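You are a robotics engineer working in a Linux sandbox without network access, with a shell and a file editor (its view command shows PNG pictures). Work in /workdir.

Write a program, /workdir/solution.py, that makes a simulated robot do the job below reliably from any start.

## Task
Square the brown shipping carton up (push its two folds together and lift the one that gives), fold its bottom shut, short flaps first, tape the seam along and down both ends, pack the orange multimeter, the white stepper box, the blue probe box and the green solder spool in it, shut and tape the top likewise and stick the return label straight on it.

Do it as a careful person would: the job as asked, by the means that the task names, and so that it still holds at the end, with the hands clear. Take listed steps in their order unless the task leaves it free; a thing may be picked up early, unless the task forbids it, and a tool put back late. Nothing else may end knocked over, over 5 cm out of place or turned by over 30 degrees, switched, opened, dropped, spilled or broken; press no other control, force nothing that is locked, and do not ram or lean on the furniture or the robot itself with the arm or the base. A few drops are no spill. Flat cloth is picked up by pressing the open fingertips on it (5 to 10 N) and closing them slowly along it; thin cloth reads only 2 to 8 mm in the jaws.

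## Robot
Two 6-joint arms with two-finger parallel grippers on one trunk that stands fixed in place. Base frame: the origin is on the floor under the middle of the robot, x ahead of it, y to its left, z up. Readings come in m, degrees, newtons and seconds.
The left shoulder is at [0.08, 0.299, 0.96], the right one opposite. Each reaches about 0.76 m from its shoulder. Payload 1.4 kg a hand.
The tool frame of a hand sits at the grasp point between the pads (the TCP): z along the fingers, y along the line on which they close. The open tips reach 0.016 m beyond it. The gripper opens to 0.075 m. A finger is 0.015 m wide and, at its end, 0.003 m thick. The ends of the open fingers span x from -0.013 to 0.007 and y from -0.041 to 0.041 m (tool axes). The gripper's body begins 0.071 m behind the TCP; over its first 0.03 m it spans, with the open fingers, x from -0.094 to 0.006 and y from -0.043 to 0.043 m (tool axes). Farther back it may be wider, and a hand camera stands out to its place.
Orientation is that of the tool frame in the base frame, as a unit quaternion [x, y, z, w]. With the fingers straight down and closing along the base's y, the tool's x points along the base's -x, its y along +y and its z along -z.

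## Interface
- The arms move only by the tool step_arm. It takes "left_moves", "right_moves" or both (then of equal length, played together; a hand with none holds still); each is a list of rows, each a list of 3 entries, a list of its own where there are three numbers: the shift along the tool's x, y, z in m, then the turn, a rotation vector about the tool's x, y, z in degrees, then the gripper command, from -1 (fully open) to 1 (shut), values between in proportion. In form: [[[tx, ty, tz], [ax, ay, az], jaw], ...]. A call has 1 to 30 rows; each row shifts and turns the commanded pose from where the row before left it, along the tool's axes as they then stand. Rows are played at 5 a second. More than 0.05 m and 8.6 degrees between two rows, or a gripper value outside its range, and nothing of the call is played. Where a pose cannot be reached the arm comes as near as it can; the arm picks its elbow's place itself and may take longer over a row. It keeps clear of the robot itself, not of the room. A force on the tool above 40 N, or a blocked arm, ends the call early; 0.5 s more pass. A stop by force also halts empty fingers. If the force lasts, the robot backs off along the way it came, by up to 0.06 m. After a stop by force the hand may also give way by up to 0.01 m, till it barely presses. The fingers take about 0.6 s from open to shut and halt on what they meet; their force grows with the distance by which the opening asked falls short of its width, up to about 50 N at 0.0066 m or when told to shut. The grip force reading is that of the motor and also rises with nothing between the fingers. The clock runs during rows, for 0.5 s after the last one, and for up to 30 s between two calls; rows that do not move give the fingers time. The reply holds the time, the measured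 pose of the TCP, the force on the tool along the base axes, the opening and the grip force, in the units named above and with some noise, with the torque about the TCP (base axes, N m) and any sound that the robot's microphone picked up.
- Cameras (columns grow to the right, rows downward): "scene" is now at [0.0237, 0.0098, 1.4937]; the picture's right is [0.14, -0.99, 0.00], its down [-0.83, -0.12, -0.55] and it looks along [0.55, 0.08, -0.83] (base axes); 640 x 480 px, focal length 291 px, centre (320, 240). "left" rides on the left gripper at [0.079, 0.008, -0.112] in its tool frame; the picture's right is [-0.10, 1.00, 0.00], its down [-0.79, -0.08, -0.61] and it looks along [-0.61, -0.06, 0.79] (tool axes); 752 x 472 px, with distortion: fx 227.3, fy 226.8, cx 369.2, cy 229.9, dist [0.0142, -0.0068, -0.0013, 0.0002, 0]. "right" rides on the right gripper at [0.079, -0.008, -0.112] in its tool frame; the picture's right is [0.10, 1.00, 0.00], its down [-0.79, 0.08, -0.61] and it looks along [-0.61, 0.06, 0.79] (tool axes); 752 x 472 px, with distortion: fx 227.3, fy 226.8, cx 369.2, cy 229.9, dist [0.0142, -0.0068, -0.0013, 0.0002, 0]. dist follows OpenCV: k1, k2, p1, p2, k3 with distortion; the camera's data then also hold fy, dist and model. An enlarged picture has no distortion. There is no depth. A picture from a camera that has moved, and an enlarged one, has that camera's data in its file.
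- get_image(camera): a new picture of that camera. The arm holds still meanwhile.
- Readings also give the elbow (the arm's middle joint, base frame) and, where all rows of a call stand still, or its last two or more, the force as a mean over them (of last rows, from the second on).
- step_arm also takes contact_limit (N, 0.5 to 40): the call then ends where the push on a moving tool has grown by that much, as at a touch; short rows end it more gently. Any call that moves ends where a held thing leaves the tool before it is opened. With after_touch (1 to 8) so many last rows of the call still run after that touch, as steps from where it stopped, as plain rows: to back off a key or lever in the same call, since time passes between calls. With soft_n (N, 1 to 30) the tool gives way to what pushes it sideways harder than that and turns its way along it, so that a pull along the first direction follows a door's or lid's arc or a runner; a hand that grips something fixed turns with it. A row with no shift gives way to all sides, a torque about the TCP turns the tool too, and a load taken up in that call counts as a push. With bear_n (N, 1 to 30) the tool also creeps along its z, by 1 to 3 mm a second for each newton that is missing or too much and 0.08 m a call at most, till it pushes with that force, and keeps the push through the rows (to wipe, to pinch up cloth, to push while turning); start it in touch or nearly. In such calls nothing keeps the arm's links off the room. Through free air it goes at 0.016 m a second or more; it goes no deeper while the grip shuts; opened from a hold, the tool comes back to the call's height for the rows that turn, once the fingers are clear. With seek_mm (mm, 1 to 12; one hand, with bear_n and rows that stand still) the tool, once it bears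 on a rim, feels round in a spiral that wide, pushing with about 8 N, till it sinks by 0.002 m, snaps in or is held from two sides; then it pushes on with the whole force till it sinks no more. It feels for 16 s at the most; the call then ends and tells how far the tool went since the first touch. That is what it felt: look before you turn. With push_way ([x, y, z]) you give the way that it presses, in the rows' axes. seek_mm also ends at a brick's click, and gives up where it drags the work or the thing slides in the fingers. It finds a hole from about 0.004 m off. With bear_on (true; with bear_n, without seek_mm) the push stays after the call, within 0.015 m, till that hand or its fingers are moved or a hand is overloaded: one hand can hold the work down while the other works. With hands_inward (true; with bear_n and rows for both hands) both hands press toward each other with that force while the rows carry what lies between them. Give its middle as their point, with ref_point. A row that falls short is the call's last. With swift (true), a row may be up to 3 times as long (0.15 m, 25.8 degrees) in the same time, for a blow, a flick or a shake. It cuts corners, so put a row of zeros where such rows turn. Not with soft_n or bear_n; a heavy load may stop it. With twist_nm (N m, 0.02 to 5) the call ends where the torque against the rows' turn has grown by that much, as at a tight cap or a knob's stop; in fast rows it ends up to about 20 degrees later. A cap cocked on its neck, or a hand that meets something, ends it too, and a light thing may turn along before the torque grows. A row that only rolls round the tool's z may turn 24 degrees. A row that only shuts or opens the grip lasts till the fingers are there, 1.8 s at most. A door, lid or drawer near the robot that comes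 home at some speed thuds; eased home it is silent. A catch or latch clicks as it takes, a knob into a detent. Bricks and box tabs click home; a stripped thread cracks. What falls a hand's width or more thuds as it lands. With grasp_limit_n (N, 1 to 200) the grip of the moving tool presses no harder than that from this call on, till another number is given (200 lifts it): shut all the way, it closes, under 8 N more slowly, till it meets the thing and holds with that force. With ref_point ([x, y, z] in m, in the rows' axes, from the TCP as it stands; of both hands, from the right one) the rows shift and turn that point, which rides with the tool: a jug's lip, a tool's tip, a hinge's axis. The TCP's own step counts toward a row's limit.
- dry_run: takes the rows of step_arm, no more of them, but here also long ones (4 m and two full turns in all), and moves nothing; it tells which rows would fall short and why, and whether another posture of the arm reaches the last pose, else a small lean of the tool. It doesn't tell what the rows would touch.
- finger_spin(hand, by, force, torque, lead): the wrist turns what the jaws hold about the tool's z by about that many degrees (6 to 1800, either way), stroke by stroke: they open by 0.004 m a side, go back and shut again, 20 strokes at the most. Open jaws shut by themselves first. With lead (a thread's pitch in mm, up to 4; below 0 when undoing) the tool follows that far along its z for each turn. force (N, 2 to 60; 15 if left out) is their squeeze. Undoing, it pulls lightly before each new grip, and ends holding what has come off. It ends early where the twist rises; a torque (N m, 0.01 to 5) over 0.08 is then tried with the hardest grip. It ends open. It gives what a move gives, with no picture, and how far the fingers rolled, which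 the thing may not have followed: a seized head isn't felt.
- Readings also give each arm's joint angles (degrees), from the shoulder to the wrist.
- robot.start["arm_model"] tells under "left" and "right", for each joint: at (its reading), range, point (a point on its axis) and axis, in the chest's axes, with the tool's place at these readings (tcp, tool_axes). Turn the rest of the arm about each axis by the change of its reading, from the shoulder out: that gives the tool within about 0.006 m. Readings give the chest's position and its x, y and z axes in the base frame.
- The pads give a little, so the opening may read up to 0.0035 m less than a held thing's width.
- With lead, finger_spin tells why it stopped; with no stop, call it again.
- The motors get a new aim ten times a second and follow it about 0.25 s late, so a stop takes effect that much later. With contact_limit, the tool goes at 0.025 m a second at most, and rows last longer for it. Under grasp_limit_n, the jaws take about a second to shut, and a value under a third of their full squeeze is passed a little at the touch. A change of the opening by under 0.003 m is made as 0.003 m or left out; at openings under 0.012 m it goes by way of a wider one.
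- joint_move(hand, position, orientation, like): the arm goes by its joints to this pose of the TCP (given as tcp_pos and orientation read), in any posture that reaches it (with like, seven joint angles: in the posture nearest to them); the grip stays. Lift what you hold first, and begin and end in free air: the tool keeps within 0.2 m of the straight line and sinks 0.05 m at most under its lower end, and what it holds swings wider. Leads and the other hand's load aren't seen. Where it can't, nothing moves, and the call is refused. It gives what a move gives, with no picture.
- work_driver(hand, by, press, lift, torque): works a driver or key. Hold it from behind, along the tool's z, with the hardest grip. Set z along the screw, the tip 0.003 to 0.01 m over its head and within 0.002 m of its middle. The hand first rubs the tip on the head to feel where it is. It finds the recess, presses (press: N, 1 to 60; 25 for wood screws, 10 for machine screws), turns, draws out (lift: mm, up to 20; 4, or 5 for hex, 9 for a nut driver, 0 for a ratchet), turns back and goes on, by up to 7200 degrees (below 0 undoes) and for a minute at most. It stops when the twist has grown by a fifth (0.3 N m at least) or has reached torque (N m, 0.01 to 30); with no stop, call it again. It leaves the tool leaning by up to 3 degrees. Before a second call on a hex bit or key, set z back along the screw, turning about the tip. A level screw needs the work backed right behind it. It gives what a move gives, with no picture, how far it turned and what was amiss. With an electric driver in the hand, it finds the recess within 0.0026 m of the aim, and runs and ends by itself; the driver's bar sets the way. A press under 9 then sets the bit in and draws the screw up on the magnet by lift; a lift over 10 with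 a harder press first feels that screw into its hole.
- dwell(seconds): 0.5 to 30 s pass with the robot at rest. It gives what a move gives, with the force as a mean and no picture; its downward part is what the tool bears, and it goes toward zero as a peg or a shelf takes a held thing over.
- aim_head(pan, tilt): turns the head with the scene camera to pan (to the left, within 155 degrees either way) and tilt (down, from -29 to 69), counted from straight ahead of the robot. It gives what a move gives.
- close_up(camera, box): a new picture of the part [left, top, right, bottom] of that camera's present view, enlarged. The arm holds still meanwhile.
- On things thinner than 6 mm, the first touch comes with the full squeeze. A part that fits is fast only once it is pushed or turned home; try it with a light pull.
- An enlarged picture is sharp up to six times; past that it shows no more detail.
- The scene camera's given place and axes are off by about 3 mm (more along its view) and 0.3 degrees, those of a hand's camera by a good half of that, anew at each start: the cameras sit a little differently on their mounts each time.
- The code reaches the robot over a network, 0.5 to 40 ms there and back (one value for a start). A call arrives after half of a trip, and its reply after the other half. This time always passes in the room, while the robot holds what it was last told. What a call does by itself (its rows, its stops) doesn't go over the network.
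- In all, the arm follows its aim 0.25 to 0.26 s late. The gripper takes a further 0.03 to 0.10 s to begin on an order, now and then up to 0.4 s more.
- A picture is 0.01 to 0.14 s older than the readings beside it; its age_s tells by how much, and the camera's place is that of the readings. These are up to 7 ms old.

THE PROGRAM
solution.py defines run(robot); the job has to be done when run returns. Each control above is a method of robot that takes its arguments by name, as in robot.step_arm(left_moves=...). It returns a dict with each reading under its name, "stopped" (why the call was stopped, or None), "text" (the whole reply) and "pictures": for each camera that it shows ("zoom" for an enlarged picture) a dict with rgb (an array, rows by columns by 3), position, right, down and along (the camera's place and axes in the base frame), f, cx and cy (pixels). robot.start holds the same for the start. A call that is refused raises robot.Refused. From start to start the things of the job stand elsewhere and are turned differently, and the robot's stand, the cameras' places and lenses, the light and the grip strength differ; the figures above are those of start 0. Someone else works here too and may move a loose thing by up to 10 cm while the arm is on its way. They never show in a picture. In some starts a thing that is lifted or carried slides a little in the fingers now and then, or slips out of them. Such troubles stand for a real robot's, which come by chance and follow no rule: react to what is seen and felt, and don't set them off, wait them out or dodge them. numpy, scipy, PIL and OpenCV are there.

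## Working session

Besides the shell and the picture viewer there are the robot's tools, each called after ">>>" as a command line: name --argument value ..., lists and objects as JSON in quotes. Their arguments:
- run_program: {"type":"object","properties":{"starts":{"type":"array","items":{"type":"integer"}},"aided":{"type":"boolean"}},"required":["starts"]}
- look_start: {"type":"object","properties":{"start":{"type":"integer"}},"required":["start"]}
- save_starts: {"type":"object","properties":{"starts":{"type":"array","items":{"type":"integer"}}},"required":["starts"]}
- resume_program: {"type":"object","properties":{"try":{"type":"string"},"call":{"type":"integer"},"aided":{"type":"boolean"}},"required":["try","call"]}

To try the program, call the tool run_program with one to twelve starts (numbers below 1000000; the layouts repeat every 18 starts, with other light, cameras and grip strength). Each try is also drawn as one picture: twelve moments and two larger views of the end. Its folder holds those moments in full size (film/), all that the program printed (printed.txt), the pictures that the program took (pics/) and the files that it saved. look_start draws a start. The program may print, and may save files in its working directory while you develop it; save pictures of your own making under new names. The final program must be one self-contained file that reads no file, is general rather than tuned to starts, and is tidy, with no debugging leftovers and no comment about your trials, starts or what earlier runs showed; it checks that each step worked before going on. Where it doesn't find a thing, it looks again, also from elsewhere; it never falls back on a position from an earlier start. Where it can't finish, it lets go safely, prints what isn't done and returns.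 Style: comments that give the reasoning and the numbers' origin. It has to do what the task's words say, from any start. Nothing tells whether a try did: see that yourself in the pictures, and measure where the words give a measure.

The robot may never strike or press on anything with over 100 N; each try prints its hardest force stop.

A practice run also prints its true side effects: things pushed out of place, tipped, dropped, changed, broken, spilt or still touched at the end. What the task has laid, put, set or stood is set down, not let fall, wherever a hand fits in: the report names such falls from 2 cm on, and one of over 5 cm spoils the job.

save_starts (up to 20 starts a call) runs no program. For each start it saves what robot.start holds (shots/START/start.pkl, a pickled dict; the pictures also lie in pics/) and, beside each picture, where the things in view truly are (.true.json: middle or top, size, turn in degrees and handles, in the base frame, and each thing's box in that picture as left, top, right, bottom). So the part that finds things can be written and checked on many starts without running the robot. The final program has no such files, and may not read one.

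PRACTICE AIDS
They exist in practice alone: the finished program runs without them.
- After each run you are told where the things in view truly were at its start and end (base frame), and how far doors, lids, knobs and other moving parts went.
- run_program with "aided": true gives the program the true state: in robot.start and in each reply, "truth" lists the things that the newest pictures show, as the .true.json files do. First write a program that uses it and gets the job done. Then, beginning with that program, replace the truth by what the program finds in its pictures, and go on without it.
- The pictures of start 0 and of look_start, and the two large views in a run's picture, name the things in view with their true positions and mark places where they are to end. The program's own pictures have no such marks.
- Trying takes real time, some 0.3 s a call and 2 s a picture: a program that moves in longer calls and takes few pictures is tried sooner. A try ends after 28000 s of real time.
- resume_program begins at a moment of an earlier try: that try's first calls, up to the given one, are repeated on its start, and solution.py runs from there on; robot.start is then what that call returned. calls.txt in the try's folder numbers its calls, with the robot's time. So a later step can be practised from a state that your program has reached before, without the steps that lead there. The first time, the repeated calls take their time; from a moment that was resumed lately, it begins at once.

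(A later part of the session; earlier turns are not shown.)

View /workdir/pics/m.png

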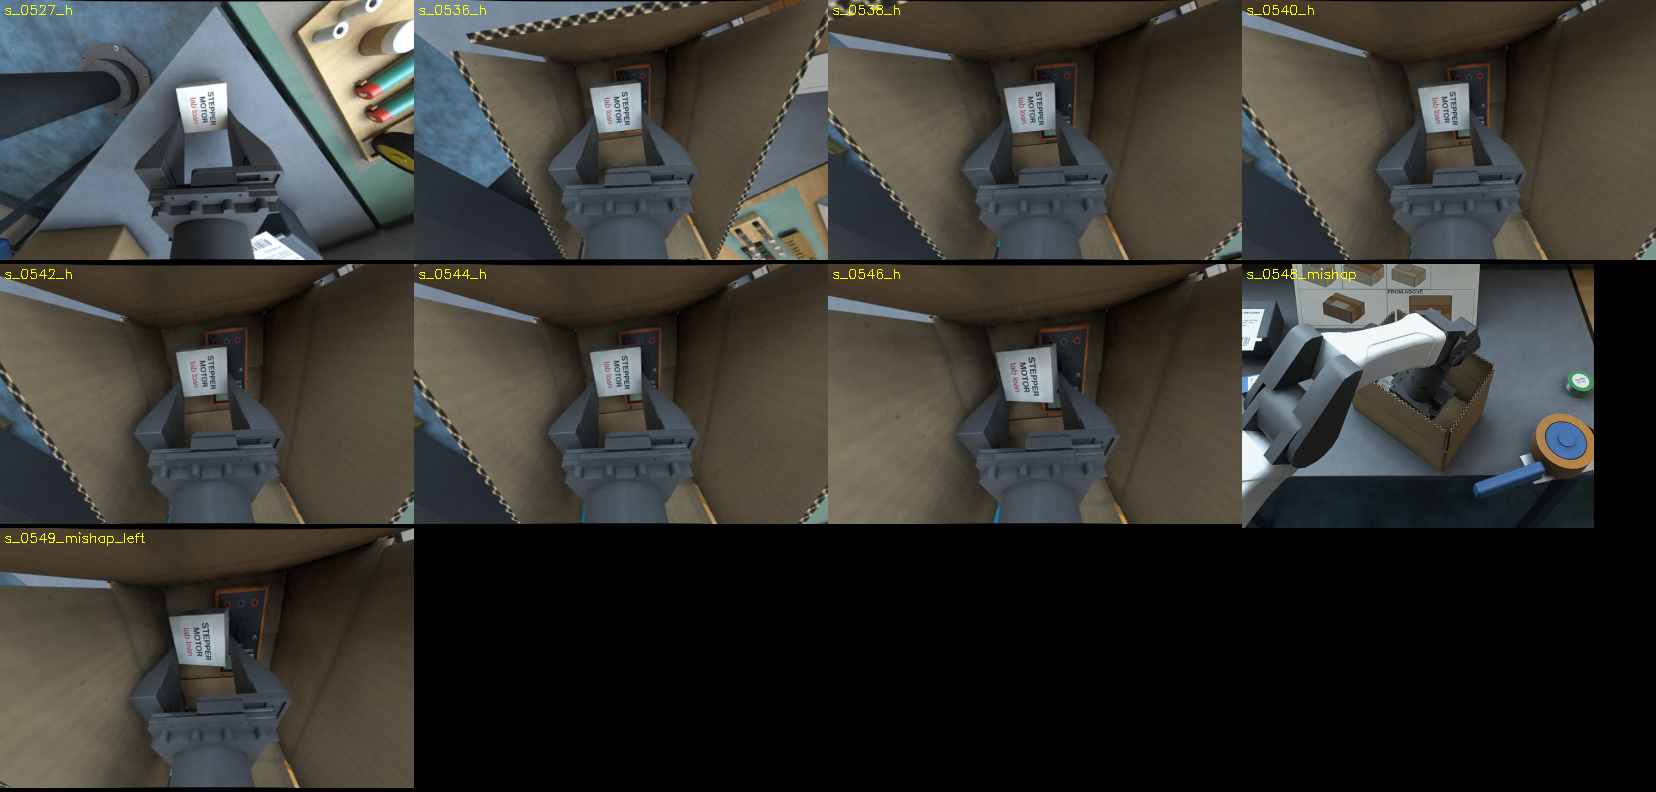

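```bash
cd /workdir && wc -l src/*.py && cat src/pack.py
```

```text
    72 src/body.py
   104 src/calib.py
    65 src/carton.py
   128 src/devkit.py
   187 src/find.py
   120 src/flaps.py
   121 src/kin.py
    99 src/label.py
   112 src/main.py
   135 src/pack.py
   291 src/rig.py
    87 src/route.py
   322 src/shape.py
   159 src/sight.py
   162 src/tape.py
   120 src/things.py
  2284 total
from tape import *

# Each item's place on the carton's floor (x, y), the sideways lean that keeps the hand off the flaps there, and the
# height from which it is let go so that the jaws have room to open.
SPOTS = {"multimeter": (0.022, 0.038, 10, 0.008), "stepper box": (-0.02, 0.04, -2, 0.01), "probe box": (0.036, -0.062, 18, 0.013), "spool": (-0.018, -0.042, 0, 0.012)}
# The hand fits into the carton only if it holds the item leaning away from its camera by about this much.
PACKING_LEANS = (-14, -12, -17)
GRASP_DEPTH = 0.014
# The probe box is taken this far from its middle so that it can reach the carton's end.
OFF_MIDDLE = {"probe box": 0.018}


def item_grasp(item, turn, lean, side):
    frame = item.T @ pose(R=rot(UP, turn))
    return leaning(frame, apply(frame, (0, -OFF_MIDDLE.get(item.name, 0), item.size[2] - GRASP_DEPTH)), lean, side)


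def item_turns(item):
    return range(0, 360, 20 if item.name == "spool" else 90 if item.size[0] == item.size[1] else 180)


def opening_for(item):
    return min(MAX_OPENING, item.size[0] + 0.02)


def choose_grasp(rig, hand, item, leans, sides=(0,)):
    ways = []
    for how in product(item_turns(item), leans, sides):
        T = item_grasp(item, *how)
        ways.append((0.1 * abs(how[1] - leans[0]) + 0.5 * abs(how[2]), hand, [T, shifted(T, 0.05 * UP)], how))
    return best_way(rig, ways, opening_for(item), skip=(item.name, "table"))


def take_item(rig, hand, name):
    """Pick the item up, with a grasp fit for packing if there is one, and tell the grasp."""
    def choose(item):
        how = choose_grasp(rig, hand, item, PACKING_LEANS) or choose_grasp(rig, hand, item, (0, 10, 20, 30), (0, -8, 8))
        need(how, "the %s cannot be reached" % name)
        return how

    chosen = []

    def above(item):
        chosen.append((item, choose(item)))
        return shifted(item_grasp(item, *chosen[-1][1]), 0.06 * UP)

    item = come_over(rig, hand, name, above, opening_for(rig.world[name]))
    how = chosen[-1][1]
    T = item_grasp(item, *how)
    rig.reach({hand: [shifted(T, 0.03 * UP), T]}, speed=0.015)
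    need(abs(rig.shut(hand) - item.size[0]) < 0.005, "the %s hand has missed the %s" % (hand, name))
    rig.arm[hand].hold(name, item.blocks(), T)
    rig.carried = item, how
    del rig.world[name]
    rig.move({hand: shifted(T, 0.05 * UP)}, speed=0.015)
    return item, how


def still_held(rig, hand, item):
    need(abs(rig.width(hand) - item.size[0]) < 0.005, "the %s has slipped out" % item.name)


def lay_ready(rig, hand, item, how):
    """Set the item down where it can be taken again with a grasp that is fit for packing."""
    ways, others = [], on_top(rig.world)
    for x, y, yaw in product(np.arange(0.3, 0.51, 0.025), np.arange(0.17, 0.46, 0.035), range(0, 360, 30)):
        moved = replace(item, x=x, y=SIDE[hand] * y, yaw=yaw)
        poses = [shifted(item_grasp(moved, *grasp), up * UP) for grasp in (how, (how[0], PACKING_LEANS[0], 0)) for up in (0, 0.06)]
        if on_table(rig, moved.x, moved.y, 0.04) and min(rig.arm[hand].margin(T) for T in poses) > 3 and apart(moved, others) > 0.02:
            ways.append((20 * np.hypot(moved.x - item.x, moved.y - item.y), hand, poses, moved))
    moved = best_way(rig, ways, opening_for(item), skip=("table",))
    need(moved, "there is no place to take the %s anew" % item.name)
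    T = item_grasp(moved, *how)
    travel(rig, hand, shifted(T, 0.05 * UP), speed=0.03)
    still_held(rig, hand, item)
    rig.reach({hand: shifted(T, 0.002 * UP)}, speed=0.015)
    rig.open(hand, item.size[0] + 0.012)
    rig.world[item.name] = moved
    rig.move({hand: shifted(T, 0.06 * UP)})


def way_in(box, item, lean):
    """From high over the carton to the item's place. The hand is longer than the carton is wide and its plate is
    as wide, so it comes in lengthwise, leaning towards the robot at first to stay within the arm's reach."""
    x, y, side, drop = SPOTS[item.name]
    end = np.sign(y)
    y -= end * OFF_MIDDLE.get(item.name, 0)
    z, over = 2 * CARD + item.size[2] - GRASP_DEPTH + drop, end * min(abs(y), 0.045)
    stations = ((0.02, over, 0.235, 32), (0.02, over, 0.18, 24), (0.015, over, 0.135, max(side, 14)), (0.7 * x, y, 0.085, side + 3), (x, y, z + 0.025, side), (x, y, z, side))
    return [leaning(box.T @ pose(R=rot(UP, 90 - 90 * end)), apply(box.T, (x, y, z - WALL)), lean, -end * side) for x, y, z, side in stations]


def nudge_multimeter(rig, hand, box):
    """Push it against the far wall, which makes room for the stepper box."""
    def fingers(x, z, side):
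        return leaning(box.T, apply(box.T, (x, SPOTS["multimeter"][1], z - WALL)), -12, -side)

    rig.move({hand: fingers(0.005, 0.065, 8)}, {hand: SHUT}, speed=0.012)
    rig.reach({hand: [fingers(-0.02, 0.06, 0), fingers(-0.02, 0.028, 2)]}, speed=0.01)
    rig.reach({hand: fingers(0.016, 0.028, 8)}, speed=0.005)
    rig.move({hand: fingers(0.005, 0.06, 8)}, speed=0.012)


def turn_open_carton(rig, place):
    box = see_carton(rig)
    if abs(box.yaw - place["yaw"]) > 6 or np.hypot(box.x - place["x"], box.y - place["y"]) > 0.015:
        pinch(rig, "left", lambda box: leaning(box.T, box.on_flap("near", 0, 0.048), 20), (0, 0, 0.06))
        slide(rig, "left", place)
        let_go(rig, "left", 0.06 * UP)
        park(rig, "left")
        see_carton(rig)


def pack(rig, name):
    hand = "left" if find(rig, name).y > 0 else "right"
    # The carton's length has to lie across the arm for the wrist to turn either way in it.
    turn_open_carton(rig, work_place(rig, -0.005, 0.015, -37.0 * SIDE[hand]))
    item, how = take_item(rig, hand, name)
    if how[1] not in PACKING_LEANS:
        lay_ready(rig, hand, item, how)
        item, how = take_item(rig, hand, name)
        need(how[1] in PACKING_LEANS, "the %s cannot be held as the carton needs it" % name)
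    box = hover(rig, lambda box: {hand: (way_in(box, item, how[1])[0], 0.0)})
    path = way_in(box, item, how[1])
    still_held(rig, hand, item)
    rig.reach({hand: path[1]}, speed=0.015)
    rig.move({hand: path[2:4]}, speed=0.012, turn=4)
    rig.reach({hand: path[4:]}, speed=0.01, turn=4)
    still_held(rig, hand, item)
    rig.open(hand, item.size[0] + 0.008)
    rig.move({hand: path[-2]}, speed=0.012)
    if name == "multimeter":
        nudge_multimeter(rig, hand, box)
    rig.move({hand: path[-3::-1]}, speed=0.015, turn=5)
    park(rig, hand)
```

```bash
cd /workdir && cat src/rig.py src/body.py src/carton.py
```

```text
from kin import *

HANDS = ("left", "right")
OPEN, SHUT = -1.0, 1.0
MAX_OPENING = 0.075
TABLE = 0.74

# Joint friction leaves each motor this many degrees short of its command; the gears' play loses a little more.
DEAD_BAND = vec(0.5, 1.5, 1.0, 1.35, 0.9, 0.8)
SAG = vec(0, -0.25, -0.2, 0, 0, 0)
STIFFNESS = np.radians(vec(80, 80, 80, 10, 10, 10))  # N m per degree
PLAY = vec(0.2, 0.07, 0.03, 0.05, 0.08, 0.06)
TIP = vec(0, 0, 0.016)
NO_PUSH = np.zeros(3)


def jaw_for(width):
    return float(np.clip(1 - 2 * width / MAX_OPENING, -1, 1))


class Failed(Exception):
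    """A step that cannot be finished."""


def need(condition, otherwise):
    if not condition:
        raise Failed(otherwise)


class Camera:
    """A picture with its pinhole model (the lens distortion is taken out)."""

    def __init__(self, picture):
        self.rgb = np.ascontiguousarray(picture["rgb"])
        self.K = np.array([[picture["f"], 0, picture["cx"] - 0.5], [0, picture.get("fy", picture["f"]), picture["cy"] - 0.5], [0, 0, 1.0]])
        if picture.get("dist") is not None and np.any(picture["dist"]):
            self.rgb = cv2.undistort(self.rgb, self.K, np.asarray(picture["dist"], float))
        R = np.column_stack([picture["right"], picture["down"], picture["along"]])
        self.T = pose(picture["position"], Rotation.from_matrix(R).as_matrix())

    def project(self, points):
        c = apply(inv(self.T), points) @ self.K.T
        return c[..., :2] / np.maximum(c[..., 2:], 1e-6)

    def own_rays(self, pixels):
        pixels = np.asarray(pixels, float)
        rays = np.concatenate([pixels, np.ones(pixels.shape[:-1] + (1,))], -1) @ np.linalg.inv(self.K).T
        return rays / np.linalg.norm(rays, axis=-1, keepdims=True)

    def rays(self, pixels):
        return self.own_rays(pixels) @ self.T[:3, :3].T

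    def on_plane(self, pixels, point, normal=UP):
        rays = self.rays(pixels)
        return self.T[:3, 3] + rays * (((np.asarray(point) - self.T[:3, 3]) @ normal) / (rays @ normal))[..., None]

    def at_height(self, pixels, z):
        return self.on_plane(pixels, (0, 0, z))


def small_pose(x):
    """A pose from a shift (m) and a rotation vector (degrees)."""
    return pose(x[:3], Rotation.from_rotvec(np.radians(x[3:6])).as_matrix())


class Arm:
    """One arm: its errors (found by calibrate) and what it was last told."""

    def __init__(self, hand, aim):
        self.hand = hand
        self.zero, self.base, self.mount = np.zeros(6), np.zeros(3), np.eye(4)
        self.aim, self.goal, self.jaw = aim, aim, OPEN
        self.heading, self.trim = np.zeros(6), np.zeros(6)
        self.push, self.push_at, self.weight_at, self.bend = NO_PUSH, TIP, TIP, np.zeros(6)
        self.empty()

    def empty(self):
        self.held, self.grasp, self.load, self.weight = None, None, np.zeros((0, 4)), 0.0

    def hold(self, name, blocks, grasp):
        """Note a carried thing: its blocks, and the tool's pose, both in the thing's own frame."""
        self.held, self.grasp, self.load = name, grasp, np.vstack([block.balls(grasp) for block in blocks])

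    def true_pose(self, q, heading):
        return pose(self.base) @ links(self.hand, q + self.zero - PLAY * heading)[-1]

    def joints_for(self, T):
        return solve_joints(self.hand, pose(-self.base) @ T)[0] - self.zero

    def margin(self, T):
        """Degrees that the tightest joint has to spare at this true pose."""
        q, spare = solve_joints(self.hand, pose(-self.base) @ T)
        q = q - self.zero
        return min(spare + 6, np.min(q - JOINT_LOW), np.min(JOINT_HIGH - q))

    def eased(self, T):
        """The pose itself if it is in reach, or else pitched about the fingertips by as little as will do."""
        if self.margin(T) > 0:
            return T
        tip = apply(T, TIP)
        across = np.cross(UP, tip - vec(YAW_AXIS_X, SIDE[self.hand] * YAW_AXIS_Y, 0))
        pitched = (pose(tip, rot(across, angle)) @ pose(-tip) @ T for angle in sorted(range(-40, 41), key=abs))
        return next((P for P in pitched if self.margin(P) > 0), T)

    def command_for(self, T, push):
        """The pose to command so that the tool comes to rest at T: each joint is led by its dead band."""
        T = self.eased(T)
        q = self.joints_for(T)
        change = q - self.joints_for(self.goal)
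        self.heading = np.clip(self.heading + change / 0.15, -1, 1)
        self.trim = self.trim * np.exp(-np.abs(change).max() / 30)
        self.goal, self.push = T, push
        torque = joint_torques(self.hand, q, self.push_at, self.push) + joint_torques(self.hand, q, self.weight_at, self.weight * UP)
        self.bend = torque / STIFFNESS
        q = q + (DEAD_BAND + PLAY) * self.heading + SAG + self.bend + self.trim
        return links(self.hand, np.clip(q, JOINT_LOW + 0.5, JOINT_HIGH - 0.5))[-1]


class Rig:
    """The robot, moved and read in true base-frame poses."""

    def __init__(self, robot):
        self.robot, self.reply = robot, robot.start
        self.arm = {h: Arm(h, self.read(h)) for h in HANDS}
        self.head_mount, self.offset = np.eye(4), np.zeros(3)
        self.world, self.gun_home = {}, None

    def read(self, hand):
        return pose(self.reply[hand + "_tcp_pos"], Rotation.from_quat(self.reply[hand + "_orientation"]).as_matrix())

    def joints(self, hand):
        return np.array(self.reply[hand + "_joint angles"])[[0, 1, 3, 4, 5, 6]]

    def lag(self, hand):
        return solve_joints(hand, self.arm[hand].aim)[0] - self.joints(hand)

    def at(self, hand):
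        """Where the tool truly is."""
        q = solve_joints(hand, self.read(hand))[0]
        return self.arm[hand].true_pose((q + self.joints(hand)) / 2, np.tanh(2 * self.lag(hand) / DEAD_BAND))

    def goal(self, hand):
        return self.arm[hand].goal

    def miss(self, hand):
        """How far the point that does the pushing is from where it should be."""
        return apply(self.at(hand), self.arm[hand].push_at) - apply(self.goal(hand), self.arm[hand].push_at)

    def force(self, hand):
        return np.array(self.reply.get(hand + "_mean force", self.reply[hand + "_wrist_force"]))

    def width(self, hand):
        return self.reply[hand + "_width"]

    def is_free(self, hand):
        """It neither pinches nor presses anything."""
        arm = self.arm[hand]
        return not arm.push.any() and (arm.held or arm.jaw < SHUT or self.width(hand) < 0.001)

    def move(self, paths, jaws=None, speed=0.03, turn=6.0, push=None, may_stop=False):
        """Move each hand straight through its poses (equally many), speed metres and turn degrees a row at most,
        while the force that it exerts changes to push."""
        paths = {h: [p] if np.ndim(p) == 2 else list(p) for h, p in paths.items()}
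        for h, jaw in (jaws or {}).items():
            self.arm[h].jaw = jaw
        fine, shares = self.subdivide({h: [self.goal(h)] + paths[h] for h in paths}, speed, turn)
        aims = {}
        for h in paths:
            arm, count = self.arm[h], len(paths[h])
            wanted = np.asarray((push or {}).get(h, arm.push), float)
            pushes = np.linspace(arm.push, wanted, count + 1) if wanted.ndim == 1 else np.vstack([arm.push, wanted])
            pushes = np.column_stack([np.interp(shares, range(count + 1), part) for part in pushes.T])
            aims[h] = [arm.aim] + [arm.command_for(T, force) for T, force in zip(fine[h], pushes)]
        rows = self.subdivide(aims, 0.049, 8.4)[0]
        for first in range(0, len(next(iter(rows.values()))), 30):
            moves = {}
            for h in rows:
                arm = self.arm[h]
                moves[h + "_moves"] = []
                for T in rows[h][first:first + 30]:
                    step, arm.aim = inv(arm.aim) @ T, T
                    moves[h + "_moves"].append([step[:3, 3].tolist(), rotvec(step[:3, :3]).tolist(), arm.jaw])
            self.reply = self.robot.step_arm(**moves)
            if self.reply["stopped"]:
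                for h in rows:
                    self.restart(h)
                need(may_stop, self.reply["stopped"])
                return False
            for h in rows:
                if h + " hand out of reach" in self.reply["text"]:
                    self.go_to_aim(h)
        return True

    @staticmethod
    def subdivide(paths, speed, turn):
        fine, shares = {h: [] for h in paths}, []
        for k in range(1, len(next(iter(paths.values())))):
            gaps = [inv(path[k - 1]) @ path[k] for path in paths.values()]
            count = max(max(np.linalg.norm(g[:3, 3]) / speed, np.linalg.norm(rotvec(g[:3, :3])) / turn) for g in gaps)
            count = max(1, int(np.ceil(count - 1e-6)))
            for h, path in paths.items():
                fine[h] += [blend(path[k - 1], path[k], (i + 1) / count) for i in range(count)]
            shares += [k - 1 + (i + 1) / count for i in range(count)]
        return fine, shares

    def restart(self, hand):
        """After a stop the robot goes on from where the tool stands."""
        arm = self.arm[hand]
        arm.aim = self.read(hand)
        arm.goal, arm.heading, arm.trim, arm.push = self.at(hand), np.zeros(6), np.zeros(6), np.zeros(3)

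    def reach(self, paths, jaws=None, within=0.0015, **options):
        """Move as above, ease to a halt, and trim the commands until the tools stand at their goals."""
        paths = {h: [self.goal(h)] + ([p] if np.ndim(p) == 2 else list(p)) for h, p in paths.items()}
        length = max(max(np.linalg.norm(p[-1][:3, 3] - p[-2][:3, 3]) for p in paths.values()), 1e-6)
        ease = [1 - left / length for left in (0.025, 0.01, 0.003) if left < 0.8 * length] + [1, 1]
        self.move({h: p[1:-1] + [blend(p[-2], p[-1], s) for s in ease] for h, p in paths.items()}, jaws, **options)
        self.settle(*paths, within=within)

    def settle(self, *hands, within=0.0015, tries=3):
        for _ in range(tries):
            off = [h for h in hands if np.linalg.norm(self.at(h)[:3, 3] - self.goal(h)[:3, 3]) > within]
            if not off:
                break
            for h in off:
                arm = self.arm[h]
                miss = arm.joints_for(arm.goal) - arm.joints_for(self.at(h))
                # A joint that has to go on gets its miss added; one that has to turn back first crosses its dead band.
                lag, far = self.lag(h) - SAG - arm.bend, np.abs(miss) > 0.1
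                onward = lag * np.sign(miss) > 0.6 * DEAD_BAND
                change = np.where(far, np.where(onward, miss, miss + 0.9 * DEAD_BAND * np.sign(miss) - lag), 0)
                heading = np.where(far, np.sign(miss), arm.heading)
                arm.trim = np.clip(arm.trim + change - (DEAD_BAND + PLAY) * (heading - arm.heading), -3, 3)
                arm.heading = heading
            self.move({h: [self.goal(h)] * 3 for h in off})

    def swing(self, hand, T):
        """A long way through free air, by the joints."""
        arm = self.arm[hand]
        arm.trim = np.zeros(6)
        arm.aim = arm.command_for(T, np.zeros(3))
        self.go_to_aim(hand)

    def go_to_aim(self, hand):
        """Rows are relative, so one that falls short spoils all later ones until the pose is given outright."""
        aim = self.arm[hand].aim
        self.reply = self.robot.joint_move(hand=hand, position=aim[:3, 3].tolist(), orientation=Rotation.from_matrix(aim[:3, :3]).as_quat().tolist(),
                                           like=np.insert(solve_joints(hand, aim)[0], 2, 0.0).tolist())
        if self.reply["stopped"]:
            self.restart(hand)
            raise Failed(self.reply["stopped"])

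    def shift_frame(self, shift):
        """Count all places from now on as this much farther along the base's axes."""
        self.offset = self.offset + shift
        for arm in self.arm.values():
            arm.base, arm.goal = arm.base + shift, pose(shift) @ arm.goal

    def press(self, pushes, rows=3, **options):
        """Stay in place and change the forces that the hands exert."""
        return self.move({h: [self.goal(h)] * rows for h in pushes}, push=pushes, **options)

    def shut(self, hand):
        """Shut the jaws (they take up to 1.1 s) and give the width of what they hold."""
        self.move({hand: [self.goal(hand)] * 6}, {hand: SHUT})
        return self.width(hand)

    def open(self, hand, width):
        """Open the jaws; the first call may end early as the held thing leaves them."""
        for may_stop in (True, False):
            if self.move({hand: [self.goal(hand)] * 3}, {hand: jaw_for(width)}, may_stop=may_stop):
                break
        self.arm[hand].empty()

    def look(self, name, box=None):
        """A picture, or an enlarged part of it, with the camera's true pose."""
        if box is None:
            cam = Camera(self.robot.get_image(camera=name)["pictures"][name])
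        else:
            cam = Camera(self.robot.close_up(camera=name, box=[int(round(v)) for v in box])["pictures"]["zoom"])
        if name == "scene":
            cam.T = pose(self.offset) @ cam.T @ self.head_mount
        else:
            cam.T = self.at(name) @ inv(self.read(name)) @ cam.T @ self.arm[name].mount
        return cam


def tool(tip, along, camera_side=(-1, 0, -1), lead=0.016):
    """The tool pose that puts the fingertips (lead beyond the TCP) at tip, pointing along."""
    R = axes(along, camera_side)
    return pose(np.asarray(tip, float) - lead * R[:, 2], R)
from rig import *

# One finger's outline in the tool frame, measured in side views of the hand: x, z and the thickness there.
FINGER = np.array([(0.005, 0.016, 0.003), (-0.008, 0.016, 0.003), (-0.03, -0.008, 0.008), (-0.06, -0.04, 0.018), (-0.095, -0.056, 0.022),
                   (-0.095, -0.071, 0.022), (0.005, -0.071, 0.022), (0.005, -0.053, 0.022), (0.005, -0.005, 0.007), (0.005, 0.016, 0.003)])


def beads(points, radius, gap):
    """Balls (x, y, z, radius) strung along a line of points."""
    points = np.asarray(points, float)
    centres = np.vstack([np.linspace(a, b, 2 + int(np.linalg.norm(b - a) / gap)) for a, b in zip(points, points[1:])])
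    return np.column_stack([centres, np.full(len(centres), radius)])


@cache
def hand_balls(hand, width):
    """The gripper as balls in the tool frame: fingers, plate, motor and camera."""
    parts = []
    for side in (1, -1):
        for out in (0, 1):
            parts.append(beads([(x, side * (width / 2 + out * thick), z) for x, z, thick in FINGER], 0.0, 0.012))
    parts.append(beads([(-0.087, -0.036, -0.079), (-0.002, -0.036, -0.079), (-0.002, 0.036, -0.079), (-0.087, 0.036, -0.079), (-0.087, -0.036, -0.079)], 0.008, 0.012))
    parts.append(beads([(-0.044, 0, -0.1), (-0.044, 0, -0.175)], 0.033, 0.02))
    parts.append(beads([(-0.07, 0, -0.098), (-0.082, 0, -0.098)], 0.018, 0.02))
    parts.append(beads([(-0.01, 0, -0.124), (0.07, 0.008 * SIDE[hand], -0.124)], 0.005, 0.012))
    parts.append([(0.081, 0.008 * SIDE[hand], -0.121, 0.016)])
    return np.vstack(parts)


def moved_balls(T, balls):
    return np.column_stack([apply(T, balls[:, :3]), balls[:, 3]])


def arm_balls(hand, T, own):
    """The whole arm as balls in the base frame, with the tool, whose own balls are given, at T."""
    frames = links(hand, solve_joints(hand, T)[0])
    wrist_motor = apply(frames[3], [(WRIST_LINK, 0, 0.04), (WRIST_LINK, 0, 0.07)])
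    elbow, wrist = frames[2][:3, 3], frames[3][:3, 3]
    return np.vstack([moved_balls(T, own), beads(wrist_motor, 0.031, 0.03), beads([apply(frames[2], (0.04, 0, FOREARM_RISE)), wrist], 0.04, 0.03),
                      beads([frames[1][:3, 3], elbow], 0.045, 0.04)])


class Block:
    """A box, its upright edges rounded if need be (as far as to a cylinder)."""

    def __init__(self, name, T, size, rounding=0.0):
        self.name, self.T, self.half, self.rounding = name, T, np.asarray(size, float) / 2, rounding
        reach = np.abs(T[:3, :3]) @ self.half
        self.low, self.high = T[:3, 3] - reach, T[:3, 3] + reach

    @cached_property
    def corners(self):
        turn = np.radians(np.arange(0, 360, 15) + 7.5) if self.rounding else np.radians((45, 135, 225, 315))
        round_ = np.column_stack([np.cos(turn), np.sin(turn)])
        flat = np.sign(round_) * (self.half[:2] - self.rounding) + self.rounding * round_
        return apply(self.T, np.column_stack([np.tile(flat, (2, 1)), np.repeat((-self.half[2], self.half[2]), len(flat))]))

    def balls(self, T):
        """Its upright edges, as balls in the frame T."""
        return np.column_stack([apply(inv(T), self.corners), np.zeros(len(self.corners))])

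    def distance(self, balls):
        d = np.abs(apply(inv(self.T), balls[:, :3])) - self.half
        flat = d[:, :2] + self.rounding
        d = np.column_stack([np.linalg.norm(np.maximum(flat, 0), axis=1) + np.minimum(flat.max(1), 0) - self.rounding, d[:, 2]])
        return np.linalg.norm(np.maximum(d, 0), axis=1) + np.minimum(d.max(1), 0) - balls[:, 3]


def clearance(balls, blocks, far=0.06):
    """The least gap between the balls and the blocks; gaps beyond far all count as that."""
    low, high = (balls[:, :3] - balls[:, 3:]).min(0) - far, (balls[:, :3] + balls[:, 3:]).max(0) + far
    return min([far] + [block.distance(balls).min() for block in blocks if (block.high > low).all() and (block.low < high).all()])
from body import *

# The carton, measured to the middle of its card: half length, half width, wall height, flap length, card thickness.
HALF_L, HALF_W, WALL, FLAP, CARD = 0.1115, 0.0768, 0.091, 0.076, 0.0035
# The short flaps hinge one card lower than the long ones.
SHORT_DROP = 0.004
# Each wall and its flap are named by where they stand; this is the way out of the carton there.
OUT = {"far": AHEAD, "near": -AHEAD, "left": LEFT, "right": -LEFT}


@dataclass
class Carton:
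    """The carton as a tube that may shear. Its frame T lies in the middle of the rim that is being worked on, with y
    along the seam and z out of that end: upwards, or towards the robot while it lies on its near wall."""
    x: float
    y: float
    yaw: float
    skew: float = 0.0  # degrees from square; below 0 the far wall stands to the right of the near one
    lying: bool = False
    under: float = 0.0  # the flaps of the other end; a flap is at 0 in line with its wall and at 90 when shut
    far: float = 0.0
    near: float = 0.0
    left: float = 0.0
    right: float = 0.0
    colour, turns = "card", 180

    @property
    def T(self):
        if self.lying:
            height = CARD / 2 + HALF_W * np.cos(np.radians(self.skew))
            return pose((self.x, self.y, TABLE + height), rot(UP, self.yaw) @ rot(LEFT, -90)) @ pose(WALL / 2 * UP)
        return pose((self.x, self.y, TABLE + WALL + (CARD / 2 if self.under else FLAP)), rot(UP, self.yaw))

    def way(self, x=0.0, y=0.0, z=0.0):
        return self.T[:3, :3] @ vec(x, y, z)

    def flap(self, name, angle=0.0):
        """A frame in the middle of the hinge with z along the flap, in the carton's own axes where the flap is upright."""
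        shear, out = rot(UP, self.skew), OUT[name]
        hinge = pose(HALF_W * shear @ out) if out[0] else pose(HALF_L * out - SHORT_DROP * UP, shear)
        return self.T @ hinge @ pose(R=rot(np.cross(out, UP), angle))

    def on_flap(self, name, angle, r, off=0.0, along=0.0):
        """The point r from the hinge, off the flap's middle plane outwards, and along the hinge from its middle."""
        return apply(self.flap(name, angle), r * UP + off * OUT[name] + along * np.abs(np.cross(UP, OUT[name])))

    def blocks(self):
        blocks = []
        for name, out in OUT.items():
            flat = vec(CARD, 2 * HALF_L, 0) if out[0] else vec(2 * HALF_W, CARD, 0)
            drop, slots = (0.0, -0.009 * LEFT) if out[0] else (SHORT_DROP, -0.009 * AHEAD)
            lower_hinge = self.flap(name) @ pose((2 * drop - WALL) * UP, rot(np.cross(out, UP), 180 - self.under))
            blocks += [Block(name + " wall", self.flap(name) @ pose((drop - WALL / 2) * UP), flat + (WALL - 2 * drop) * UP),
                       Block(name + " flap", self.flap(name, getattr(self, name)) @ pose(FLAP / 2 * UP), flat + slots + FLAP * UP),
                       Block(name + " lower flap", lower_hinge @ pose(FLAP / 2 * UP), flat + slots + FLAP * UP)]
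        return blocks

    def marks(self):
        return [(block, 1) for block in self.blocks()]


def leaning(frame, tip, toward_y, toward_x=0.0, roll=0.0, own=TIP):
    """A hand over tip (a base-frame point) with its jaws along the frame's x and its camera towards y, then rolled and leant."""
    R = frame[:3, :3] @ rot(LEFT, toward_x) @ rot(AHEAD, -toward_y) @ axes(-UP, LEFT) @ rot(UP, roll)
    return pose(np.asarray(tip, float) - R @ own, R)
```

```bash
cd /workdir && cat src/things.py src/main.py src/devkit.py
```

```text
from carton import *

# Sizes in m, measured on the things: the first is the one that the jaws span.
ITEMS = {"multimeter": (0.056, 0.11, 0.031), "stepper box": (0.052, 0.052, 0.038), "probe box": (0.04, 0.07, 0.024), "spool": (0.052, 0.052, 0.028)}
LABEL_LENGTH, LABEL_WIDTH, FEEDER_HEIGHT = 0.114, 0.076, 0.075
# The tape gun's frame is in the middle of its handle: x towards the roller, z along the roller's axis.
HANDLE_WIDTH, ROLLER, ROLLER_RADIUS = 0.022, vec(0.229, -0.033, 0), 0.012
ROLL, ROLL_RADIUS = vec(0.123, 0.027, 0), 0.054


def patch(T, height, length, width, rounding=0.0):
    return Block("patch", T @ pose(height * UP), (length, width, 0), rounding)


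class Fixed:
    def __init__(self, *blocks):
        self.parts = list(blocks)

    def blocks(self):
        return self.parts


@dataclass
class Loose:
    """A thing that lies on the table. Its marks, painted in their order, show where it has its colour (1) or not (0)."""
    x: float
    y: float
    yaw: float
    height = 0.0

    @property
    def T(self):
        return pose((self.x, self.y, TABLE + self.height), rot(UP, self.yaw))


@dataclass
class Item(Loose):
    name: str = ""
    size: tuple = ()

    def blocks(self):
        return [Block(self.name, self.T @ pose(self.size[2] / 2 * UP), self.size, self.size[0] / 2 * (self.name == "spool"))]

    @property
    def colour(self):
        return {"multimeter": "orange", "stepper box": "white", "probe box": "blue", "spool": "green"}[self.name]

    @property
    def turns(self):
        """It looks the same when turned by this much."""
        return {"multimeter": 180, "stepper box": 90, "probe box": 180, "spool": 0}[self.name]

    def marks(self):
        T, (length, width, height) = self.T, self.size
        if self.name == "multimeter":
            return [(Block("case", T @ pose(0.0135 * UP), (length, width, 0.023), 0.005), 1), (patch(T, 0.027, 0.047, 0.101), 0)]
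        if self.name == "probe box":
            return [(self.blocks()[0], 1), (patch(T, height, 0.034, 0.042), 0)]
        if self.name == "spool":
            return [(patch(T, 0.002, length, width, length / 2), 1), (Block("wire", T @ pose(height / 2 * UP), (0.045, 0.045, 0.024), 0.0225), 0),
                    (patch(T, height, length, width, length / 2), 1), (patch(T, height, 0.034, 0.034, 0.017), 0)]
        return [(patch(T, height, length, width), 1)]


class Feeder(Loose):
    """Its frame is in the middle of the label, with x away from the end that juts out."""
    height, colour, turns = FEEDER_HEIGHT, "white", 180

    def marks(self):
        return [(patch(self.T, 0, LABEL_LENGTH, LABEL_WIDTH), 1)]

    def blocks(self):
        return [Block("label", self.T, (LABEL_LENGTH, LABEL_WIDTH, 0.001)),
                Block("feeder", self.T @ pose((0.026, 0, -FEEDER_HEIGHT / 2)), (0.118, 0.12, FEEDER_HEIGHT), 0.006)]


def gun_blocks(T):
    return [Block("roll", T @ pose(ROLL), (2 * ROLL_RADIUS, 2 * ROLL_RADIUS, 0.054), ROLL_RADIUS),
            Block("handle", T, (0.125, HANDLE_WIDTH, 0.028)), Block("head", T @ pose((0.21, -0.02, 0)), (0.07, 0.05, 0.056))]


def gun_marks(T):
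    roll, handle, _ = gun_blocks(T)
    return [(handle, 1), (roll, 0), (patch(roll.T, 0.025, 0.073, 0.073, 0.0365), 1)]


class Gun(Loose):
    """It lies on the flat of its roll."""
    height, colour, turns = 0.031, "blue", 360

    def marks(self):
        return gun_marks(self.T)

    def blocks(self):
        return gun_blocks(self.T)


class Leaflet(Loose):
    """A board that leans back by 28 degrees; its frame is in the middle of its foot."""
    colour, turns = "foot", 360

    def blocks(self):
        return [Block("leaflet", self.T @ pose(R=rot(LEFT, 28)) @ pose((0.002, 0, 0.15)), (0.004, 0.42, 0.3)), Block("prop", self.T @ pose((0.1, 0, 0.01)), (0.19, 0.42, 0.02))]

    def marks(self):
        return [(patch(self.T, 0, 0.012, 0.42), 1)]


def apart(thing, blocks):
    """The gap between a thing and the nearest of the blocks, from the corners of either."""
    def corners(blocks):
        return np.pad(np.vstack([block.corners for block in blocks]), ((0, 0), (0, 1)))

    own = thing.blocks()
    return min(clearance(corners(own), blocks), clearance(corners(blocks), own))


def on_top(world, *skip):
    """The blocks of all that stands on the table."""
    return [block for name, thing in world.items() if name not in ("table", "trunk") + skip for block in thing.blocks()]
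from label import *


def touch_table(rig):
    """The cameras leave the heights a few millimetres off: each hand feels for the table near the carton."""
    heights = {}
    for hand in HANDS:
        def finger(x, y, z):
            return tool((x, y, TABLE + z), (0.2, 0, -1))

        places = [(x, SIDE[hand] * y) for x, y in product(np.arange(0.3, 0.6, 0.025), np.arange(0, 0.45, 0.025)) if on_table(rig, x, SIDE[hand] * y, 0.02)]
        place = best_way(rig, [(30 * np.hypot(x - 0.45, y), hand, [finger(x, y, 0)], (x, y)) for x, y in places], skip=("table",), enough=(12, 0.02))
        need(place, "the %s hand finds no bare table" % hand)
        travel(rig, hand, finger(*place, 0.05), SHUT)
        rig.reach({hand: finger(*place, 0.012)})
        rig.move({hand: [finger(*place, -0.008)] * 2}, speed=0.003, push={hand: -3 * UP})
        heights[hand] = apply(rig.at(hand), TIP)[2] - TABLE
        rig.move({hand: finger(*place, 0.05)}, push={hand: NO_PUSH})
        park(rig, hand)
    mean = np.mean(list(heights.values()))
    rig.shift_frame(-mean * UP)
    for hand, height in heights.items():
        rig.arm[hand].base = rig.arm[hand].base + (mean - height) * UP


def get_bearings(rig):
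    for hand in HANDS:
        rig.swing(hand, parked(hand))
    rig.reply = rig.robot.aim_head(pan=0, tilt=52)
    rig.overview = rig.look("scene")
    tiles = [look_at(rig, point, 0.29) for point in ((0.62, 0.36, 0.78), (0.62, 0.05, 0.8), (0.62, -0.3, 0.78))]
    need(calibrate(rig, tiles, survey(rig))[0] < 1, "the cameras and the arms do not agree")
    find_all(rig)


def find_all(rig):
    rig.overview = rig.look("scene")
    survey_table(rig)
    leaflet = find_anywhere(rig, "leaflet", Leaflet(0, 0, 0), lambda x, y: on_table(rig, x, y, 0.25), 15)
    # Its drawings have the carton's colour.
    rig.drawings = grown((tint(rig, rig.overview, "card", None) > 0) & painted(rig.overview, [(leaflet.blocks()[0], 1)]), 1)
    find_anywhere(rig, "carton", Carton(0, 0, 0, -88, lying=True), lambda x, y: on_table(rig, x, y, 0.03), 45)
    for name in ("gun", "feeder", *ITEMS):
        find(rig, name)
    choose_place(rig)


def choose_place(rig):
    # The carton is worked on as near as lets it stand wholly on the table, and a little to the right for the gun's sake.
    rig.place = np.clip(rig.table_edge + 0.125, 0.445, 0.47), -0.03


def clear_hands(rig):
    """After a mishap: let go of the carton, set down what is carried, and take both hands away."""
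    for hand in HANDS:
        arm = rig.arm[hand]
        if arm.held in ("gun", *ITEMS) and rig.width(hand) < 0.01:
            arm.empty()
        if not np.allclose(rig.goal(hand), parked(hand), atol=0.01):
            rig.press({hand: NO_PUSH}, may_stop=True)
            if arm.jaw == SHUT and not arm.held and rig.width(hand) > 0.001:
                rig.open(hand, min(MAX_OPENING, rig.width(hand) + 0.02))
            rig.move({hand: shifted(rig.goal(hand), 0.05 * UP - 0.03 * rig.goal(hand)[:3, 2])}, speed=0.012, may_stop=True)
    for hand in sorted(HANDS, key=lambda hand: bool(rig.arm[hand].held)):
        if rig.arm[hand].held == "gun":
            put_gun(rig, gun_rest(rig))
        elif rig.arm[hand].held in ITEMS:
            lay_ready(rig, hand, *rig.carried)
        park(rig, hand)


def shut_top_short_flaps(rig):
    if rig.world["carton"].left < 45:
        turn_open_carton(rig, work_place(rig, -0.015, 0.03, 0.0))
    shut_short_flaps(rig)


def job():
    def shutting(end):
        return [("crease the %s's long flaps" % end, shut_long_flaps), ("tape the " + end, tape_seam)]

    return [("feel for the table", touch_table), ("square the carton up", square_up), ("stand it up, bottom on top", stand_up),
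            ("lay the tape gun ready", lay_gun_ready), ("fold the bottom's short flaps", shut_short_flaps), *shutting("bottom"),
            ("tip the carton over", tip_over), ("stand it on its bottom", stand_up),
            *[("pack the " + name, partial(pack, name=name)) for name in ITEMS],
            ("fold the top's short flaps", shut_top_short_flaps), *shutting("top"),
            ("stick the label on", stick_label), ("put the tape gun back", put_gun_back)]


def attempt(rig, step, tries=3):
    """Every step starts from what it sees, so after a mishap it can simply be begun again."""
    for left in reversed(range(tries)):
        try:
            look_round(rig)
            return step(rig)
        except Failed as mishap:
            print("mishap:", mishap)
            clear_hands(rig)
            if not left:
                raise


def run(robot):
    rig, steps = Rig(robot), job()
    try:
        get_bearings(rig)
        while steps:
            attempt(rig, steps[0][1])
            del steps[0]
        print("done")
    except (Failed, robot.Refused) as reason:
        print("stopped because %s; not done: %s" % (reason, "; ".join(name for name, _ in steps)))
from main import *
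import pickle, os, json, time, traceback
np.set_printoptions(precision=3, suppress=True, linewidth=170)
FROM, UNTIL, TRIES, SNAPS, VERBOSE = None, 99, 3, True, False
def log(*a):
    with open('log.txt', 'a') as f:
        f.write(' '.join(str(round(float(x), 4) if isinstance(x, (float, np.floating)) else x) for x in a) + '\n')
_print = print
def print(*a):
    _print(*a); log('  >>', *a)
class Counted:
    def __init__(self, robot, n=0, truth=None):
        self._r, self.n, self.start, self.Refused, self.truth = robot, n, robot.start, robot.Refused, truth or {}
        self._note(robot.start)
    def _note(self, r):
        for t in r.get('truth', []) or []:
            old = self.truth.get(t['name'])
            self.truth[t['name']] = dict(t, n=self.n)
    def __getattr__(self, name):
        f = getattr(self._r, name)
        def call(**kw):
            self.n += 1
            r = f(**kw); self._note(r)
            if r.get('stopped'): log('  STOPPED call', self.n, where(), r['stopped'][:110])
            for line in r.get('text', '').split('\n'):
                if any(w in line.lower() for w in ('sound', 'short', 'heard', 'out of reach')) and name != 'dry_run': log('  NOTE', self.n, where(), line[:110])
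            return r
        return call
def where():
    skip = ('call', 'where', 'move', 'reach', 'settle', 'press', 'attempt', 'run', 'trial', '<lambda>', '<module>', 'wrapped', 'snap', 'log_step')
    return '/'.join([f'{x.name}:{x.lineno}' for x in traceback.extract_stack() if x.filename == where.__code__.co_filename and x.name not in skip][-2:])
class Pk(pickle.Pickler):
    def persistent_id(self, o): return o.__name__ if isinstance(o, type) and globals().get(o.__name__) is o and o.__module__ == Pk.__module__ else None
class Unpk(pickle.Unpickler):
    def persistent_load(self, n): return globals()[n]
def checkpoint(name, rig):
    robot, rig.robot = rig.robot, None
    with open(f'ck_{name}.pkl', 'wb') as f: Pk(f).dump(dict(n=robot.n, truth=robot.truth, rig=rig))
    rig.robot = robot
def restore(robot, run, name):
    d = Unpk(open(f'/workdir/runs/{run}/ck_{name}.pkl', 'rb')).load()
    d['rig'].robot = Counted(robot, d['n'], d['truth'])
    return d['rig']
def save(c, name):
    cv2.imwrite(f's_{name}.png', c.rgb[..., ::-1]); json.dump(dict(K=c.K.tolist(), T=c.T.tolist()), open(f's_{name}.json', 'w'))
    return c
def snap(rig, name, centre=None, half=0.2):
    if centre is None: centre = middle(rig.world['carton'])[:3, 3]
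    return save(look_at(rig, np.asarray(centre, float), half), f'{rig.robot.n:04d}_{name}')
def hsnap(rig, name, hand):
    return save(rig.look(hand), f'{rig.robot.n:04d}_{name}')
def show(rig, label, hands=HANDS):
    log('   ', label, f'[{rig.robot.n}]', *[f"{h[0]}: p{rig.at(h)[:3,3]} miss{(rig.miss(h)*1000).round(1)} F{rig.force(h).round(0)} w{rig.width(h)}" for h in hands])
def true_carton(rig):
    o = ''
    for k, t in rig.robot.truth.items():
        if t['n'] != rig.robot.n: continue
        if 'now' in t and 'carton' in k and (abs(t['now']) > 3 or 'wall' in k) and k.split()[3:] not in (['back', 'wall'], ['right', 'wall']):
            o += ''.join(w[0] for w in k.split()[3:]).upper().replace('F', 'f', 1 * ('front' in k))[:2] + f"={t['now']:.0f} "
        elif k == 'brown shipping carton': o = f"{t['centre']} y{t['yaw']:.0f} t{t['tilt']} " + o
    return o
def brief(b):
    if isinstance(b, Carton): return f"({b.x:.3f} {b.y:.3f} {b.yaw:.1f}) sk{b.skew:.1f}{' lying' * b.lying} f{b.far:.0f} n{b.near:.0f}"
    return f"({b.x:.3f} {b.y:.3f} {b.yaw:.1f})"
_see_carton = see_carton
def see_carton(rig, *a, **k):
    before = rig.world['carton']; b = _see_carton(rig, *a, **k)
    if VERBOSE or not same_place(before, b, 0.015): log('    see', rig.robot.n, where(), brief(before), '->', brief(b), '|', true_carton(rig))
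    return b
_clear_hands = clear_hands
def clear_hands(rig):
    show(rig, 'at mishap'); snap(rig, 'mishap', half=0.26)
    for h in HANDS:
        if not np.allclose(rig.goal(h), parked(h), atol=0.01): hsnap(rig, 'mishap_' + h, h)
    log('    ', true_carton(rig))
    if TRIES == 1: raise Stop
    _clear_hands(rig)
class Stop(Exception): pass
def after(rig, i): pass
def trial(robot):
    steps, first = job(), 0
    if FROM: rig, first = restore(robot, *FROM), int(FROM[1])
    else:
        rig = Rig(Counted(robot)); get_bearings(rig)
        log('found', {k: brief(v) for k, v in rig.world.items() if hasattr(v, 'x')}, 'edge', rig.table_edge)
    for i, (name, step) in list(enumerate(steps))[first:UNTIL + 1]:
        checkpoint(str(i), rig); log(f'== {i} {name} [call {rig.robot.n} t {rig.reply["t"]:.0f}]')
        attempt(rig, step, TRIES)
        if SNAPS and i: snap(rig, f'step{i}'); log('    ', brief(rig.world['carton']), '|', true_carton(rig))
        after(rig, i)
    checkpoint(str(i + 1), rig); log(f'== end [call {rig.robot.n} t {rig.reply["t"]:.0f}]')
def run(robot):
    try: trial(robot)
    except Stop: pass
    except Failed as e: log('FAILED:', e)
    except Exception: log(traceback.format_exc()[-1500:])
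def trace(*names, rows=False):
    """log forces after each move made directly by these functions"""
    plain = Rig.move
    def wrapped(self, paths, *a, **k):
        ok = plain(self, paths, *a, **k)
        w = where()
        if any(n in w.split('/')[-1] for n in names) and not any(x.name == 'settle' for x in traceback.extract_stack()):
            log('   ', w.split('/')[-1], f'[{self.robot.n}]', *[f"{h[0]}: tip{apply(self.at(h), self.arm[h].push_at)} miss{(self.miss(h)*1000).round(0)} F{self.force(h).round(0)}" for h in paths])
        return ok
    Rig.move = wrapped
def trace_local(*names):
    """like trace, in the carton's frame, with the force from the servo lag"""
    plain = Rig.move
    def wrapped(self, paths, *a, **k):
        ok = plain(self, paths, *a, **k)
        w = where()
        if any(n in w.split('/')[-1] for n in names) and not any(x.name == 'settle' for x in traceback.extract_stack()):
            C = self.world['carton'].T; R = C[:3, :3].T
            log('   ', w.split('/')[0], f'[{self.robot.n}]', *[f"{h[0]}: at{(1000*apply(inv(C) @ self.at(h), self.arm[h].push_at)).round(0)} miss{(R@self.miss(h)*1000).round(0)} F{(R@self.force(h)).round(0)} lag{self.lag(h).round(1)}" for h in paths])
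        return ok
    Rig.move = wrapped
def film(*names, half=0.22):
    """a picture after each move made directly by these functions"""
    plain = Rig.move
    def wrapped(self, paths, *a, **k):
        ok = plain(self, paths, *a, **k)
        w = where().split('/')[-1]
        if any(n in w for n in names) and not any(x.name == 'settle' for x in traceback.extract_stack()):
            snap(self, w.replace(':', ''), half=half)
            log('   ', w, f'[{self.robot.n}]', true_carton(self), *[f"{h[0]}: tip{apply(self.at(h), self.arm[h].push_at)} miss{(self.miss(h)*1000).round(0)} F{self.force(h).round(0)}" for h in paths])
        return ok
    Rig.move = wrapped
```

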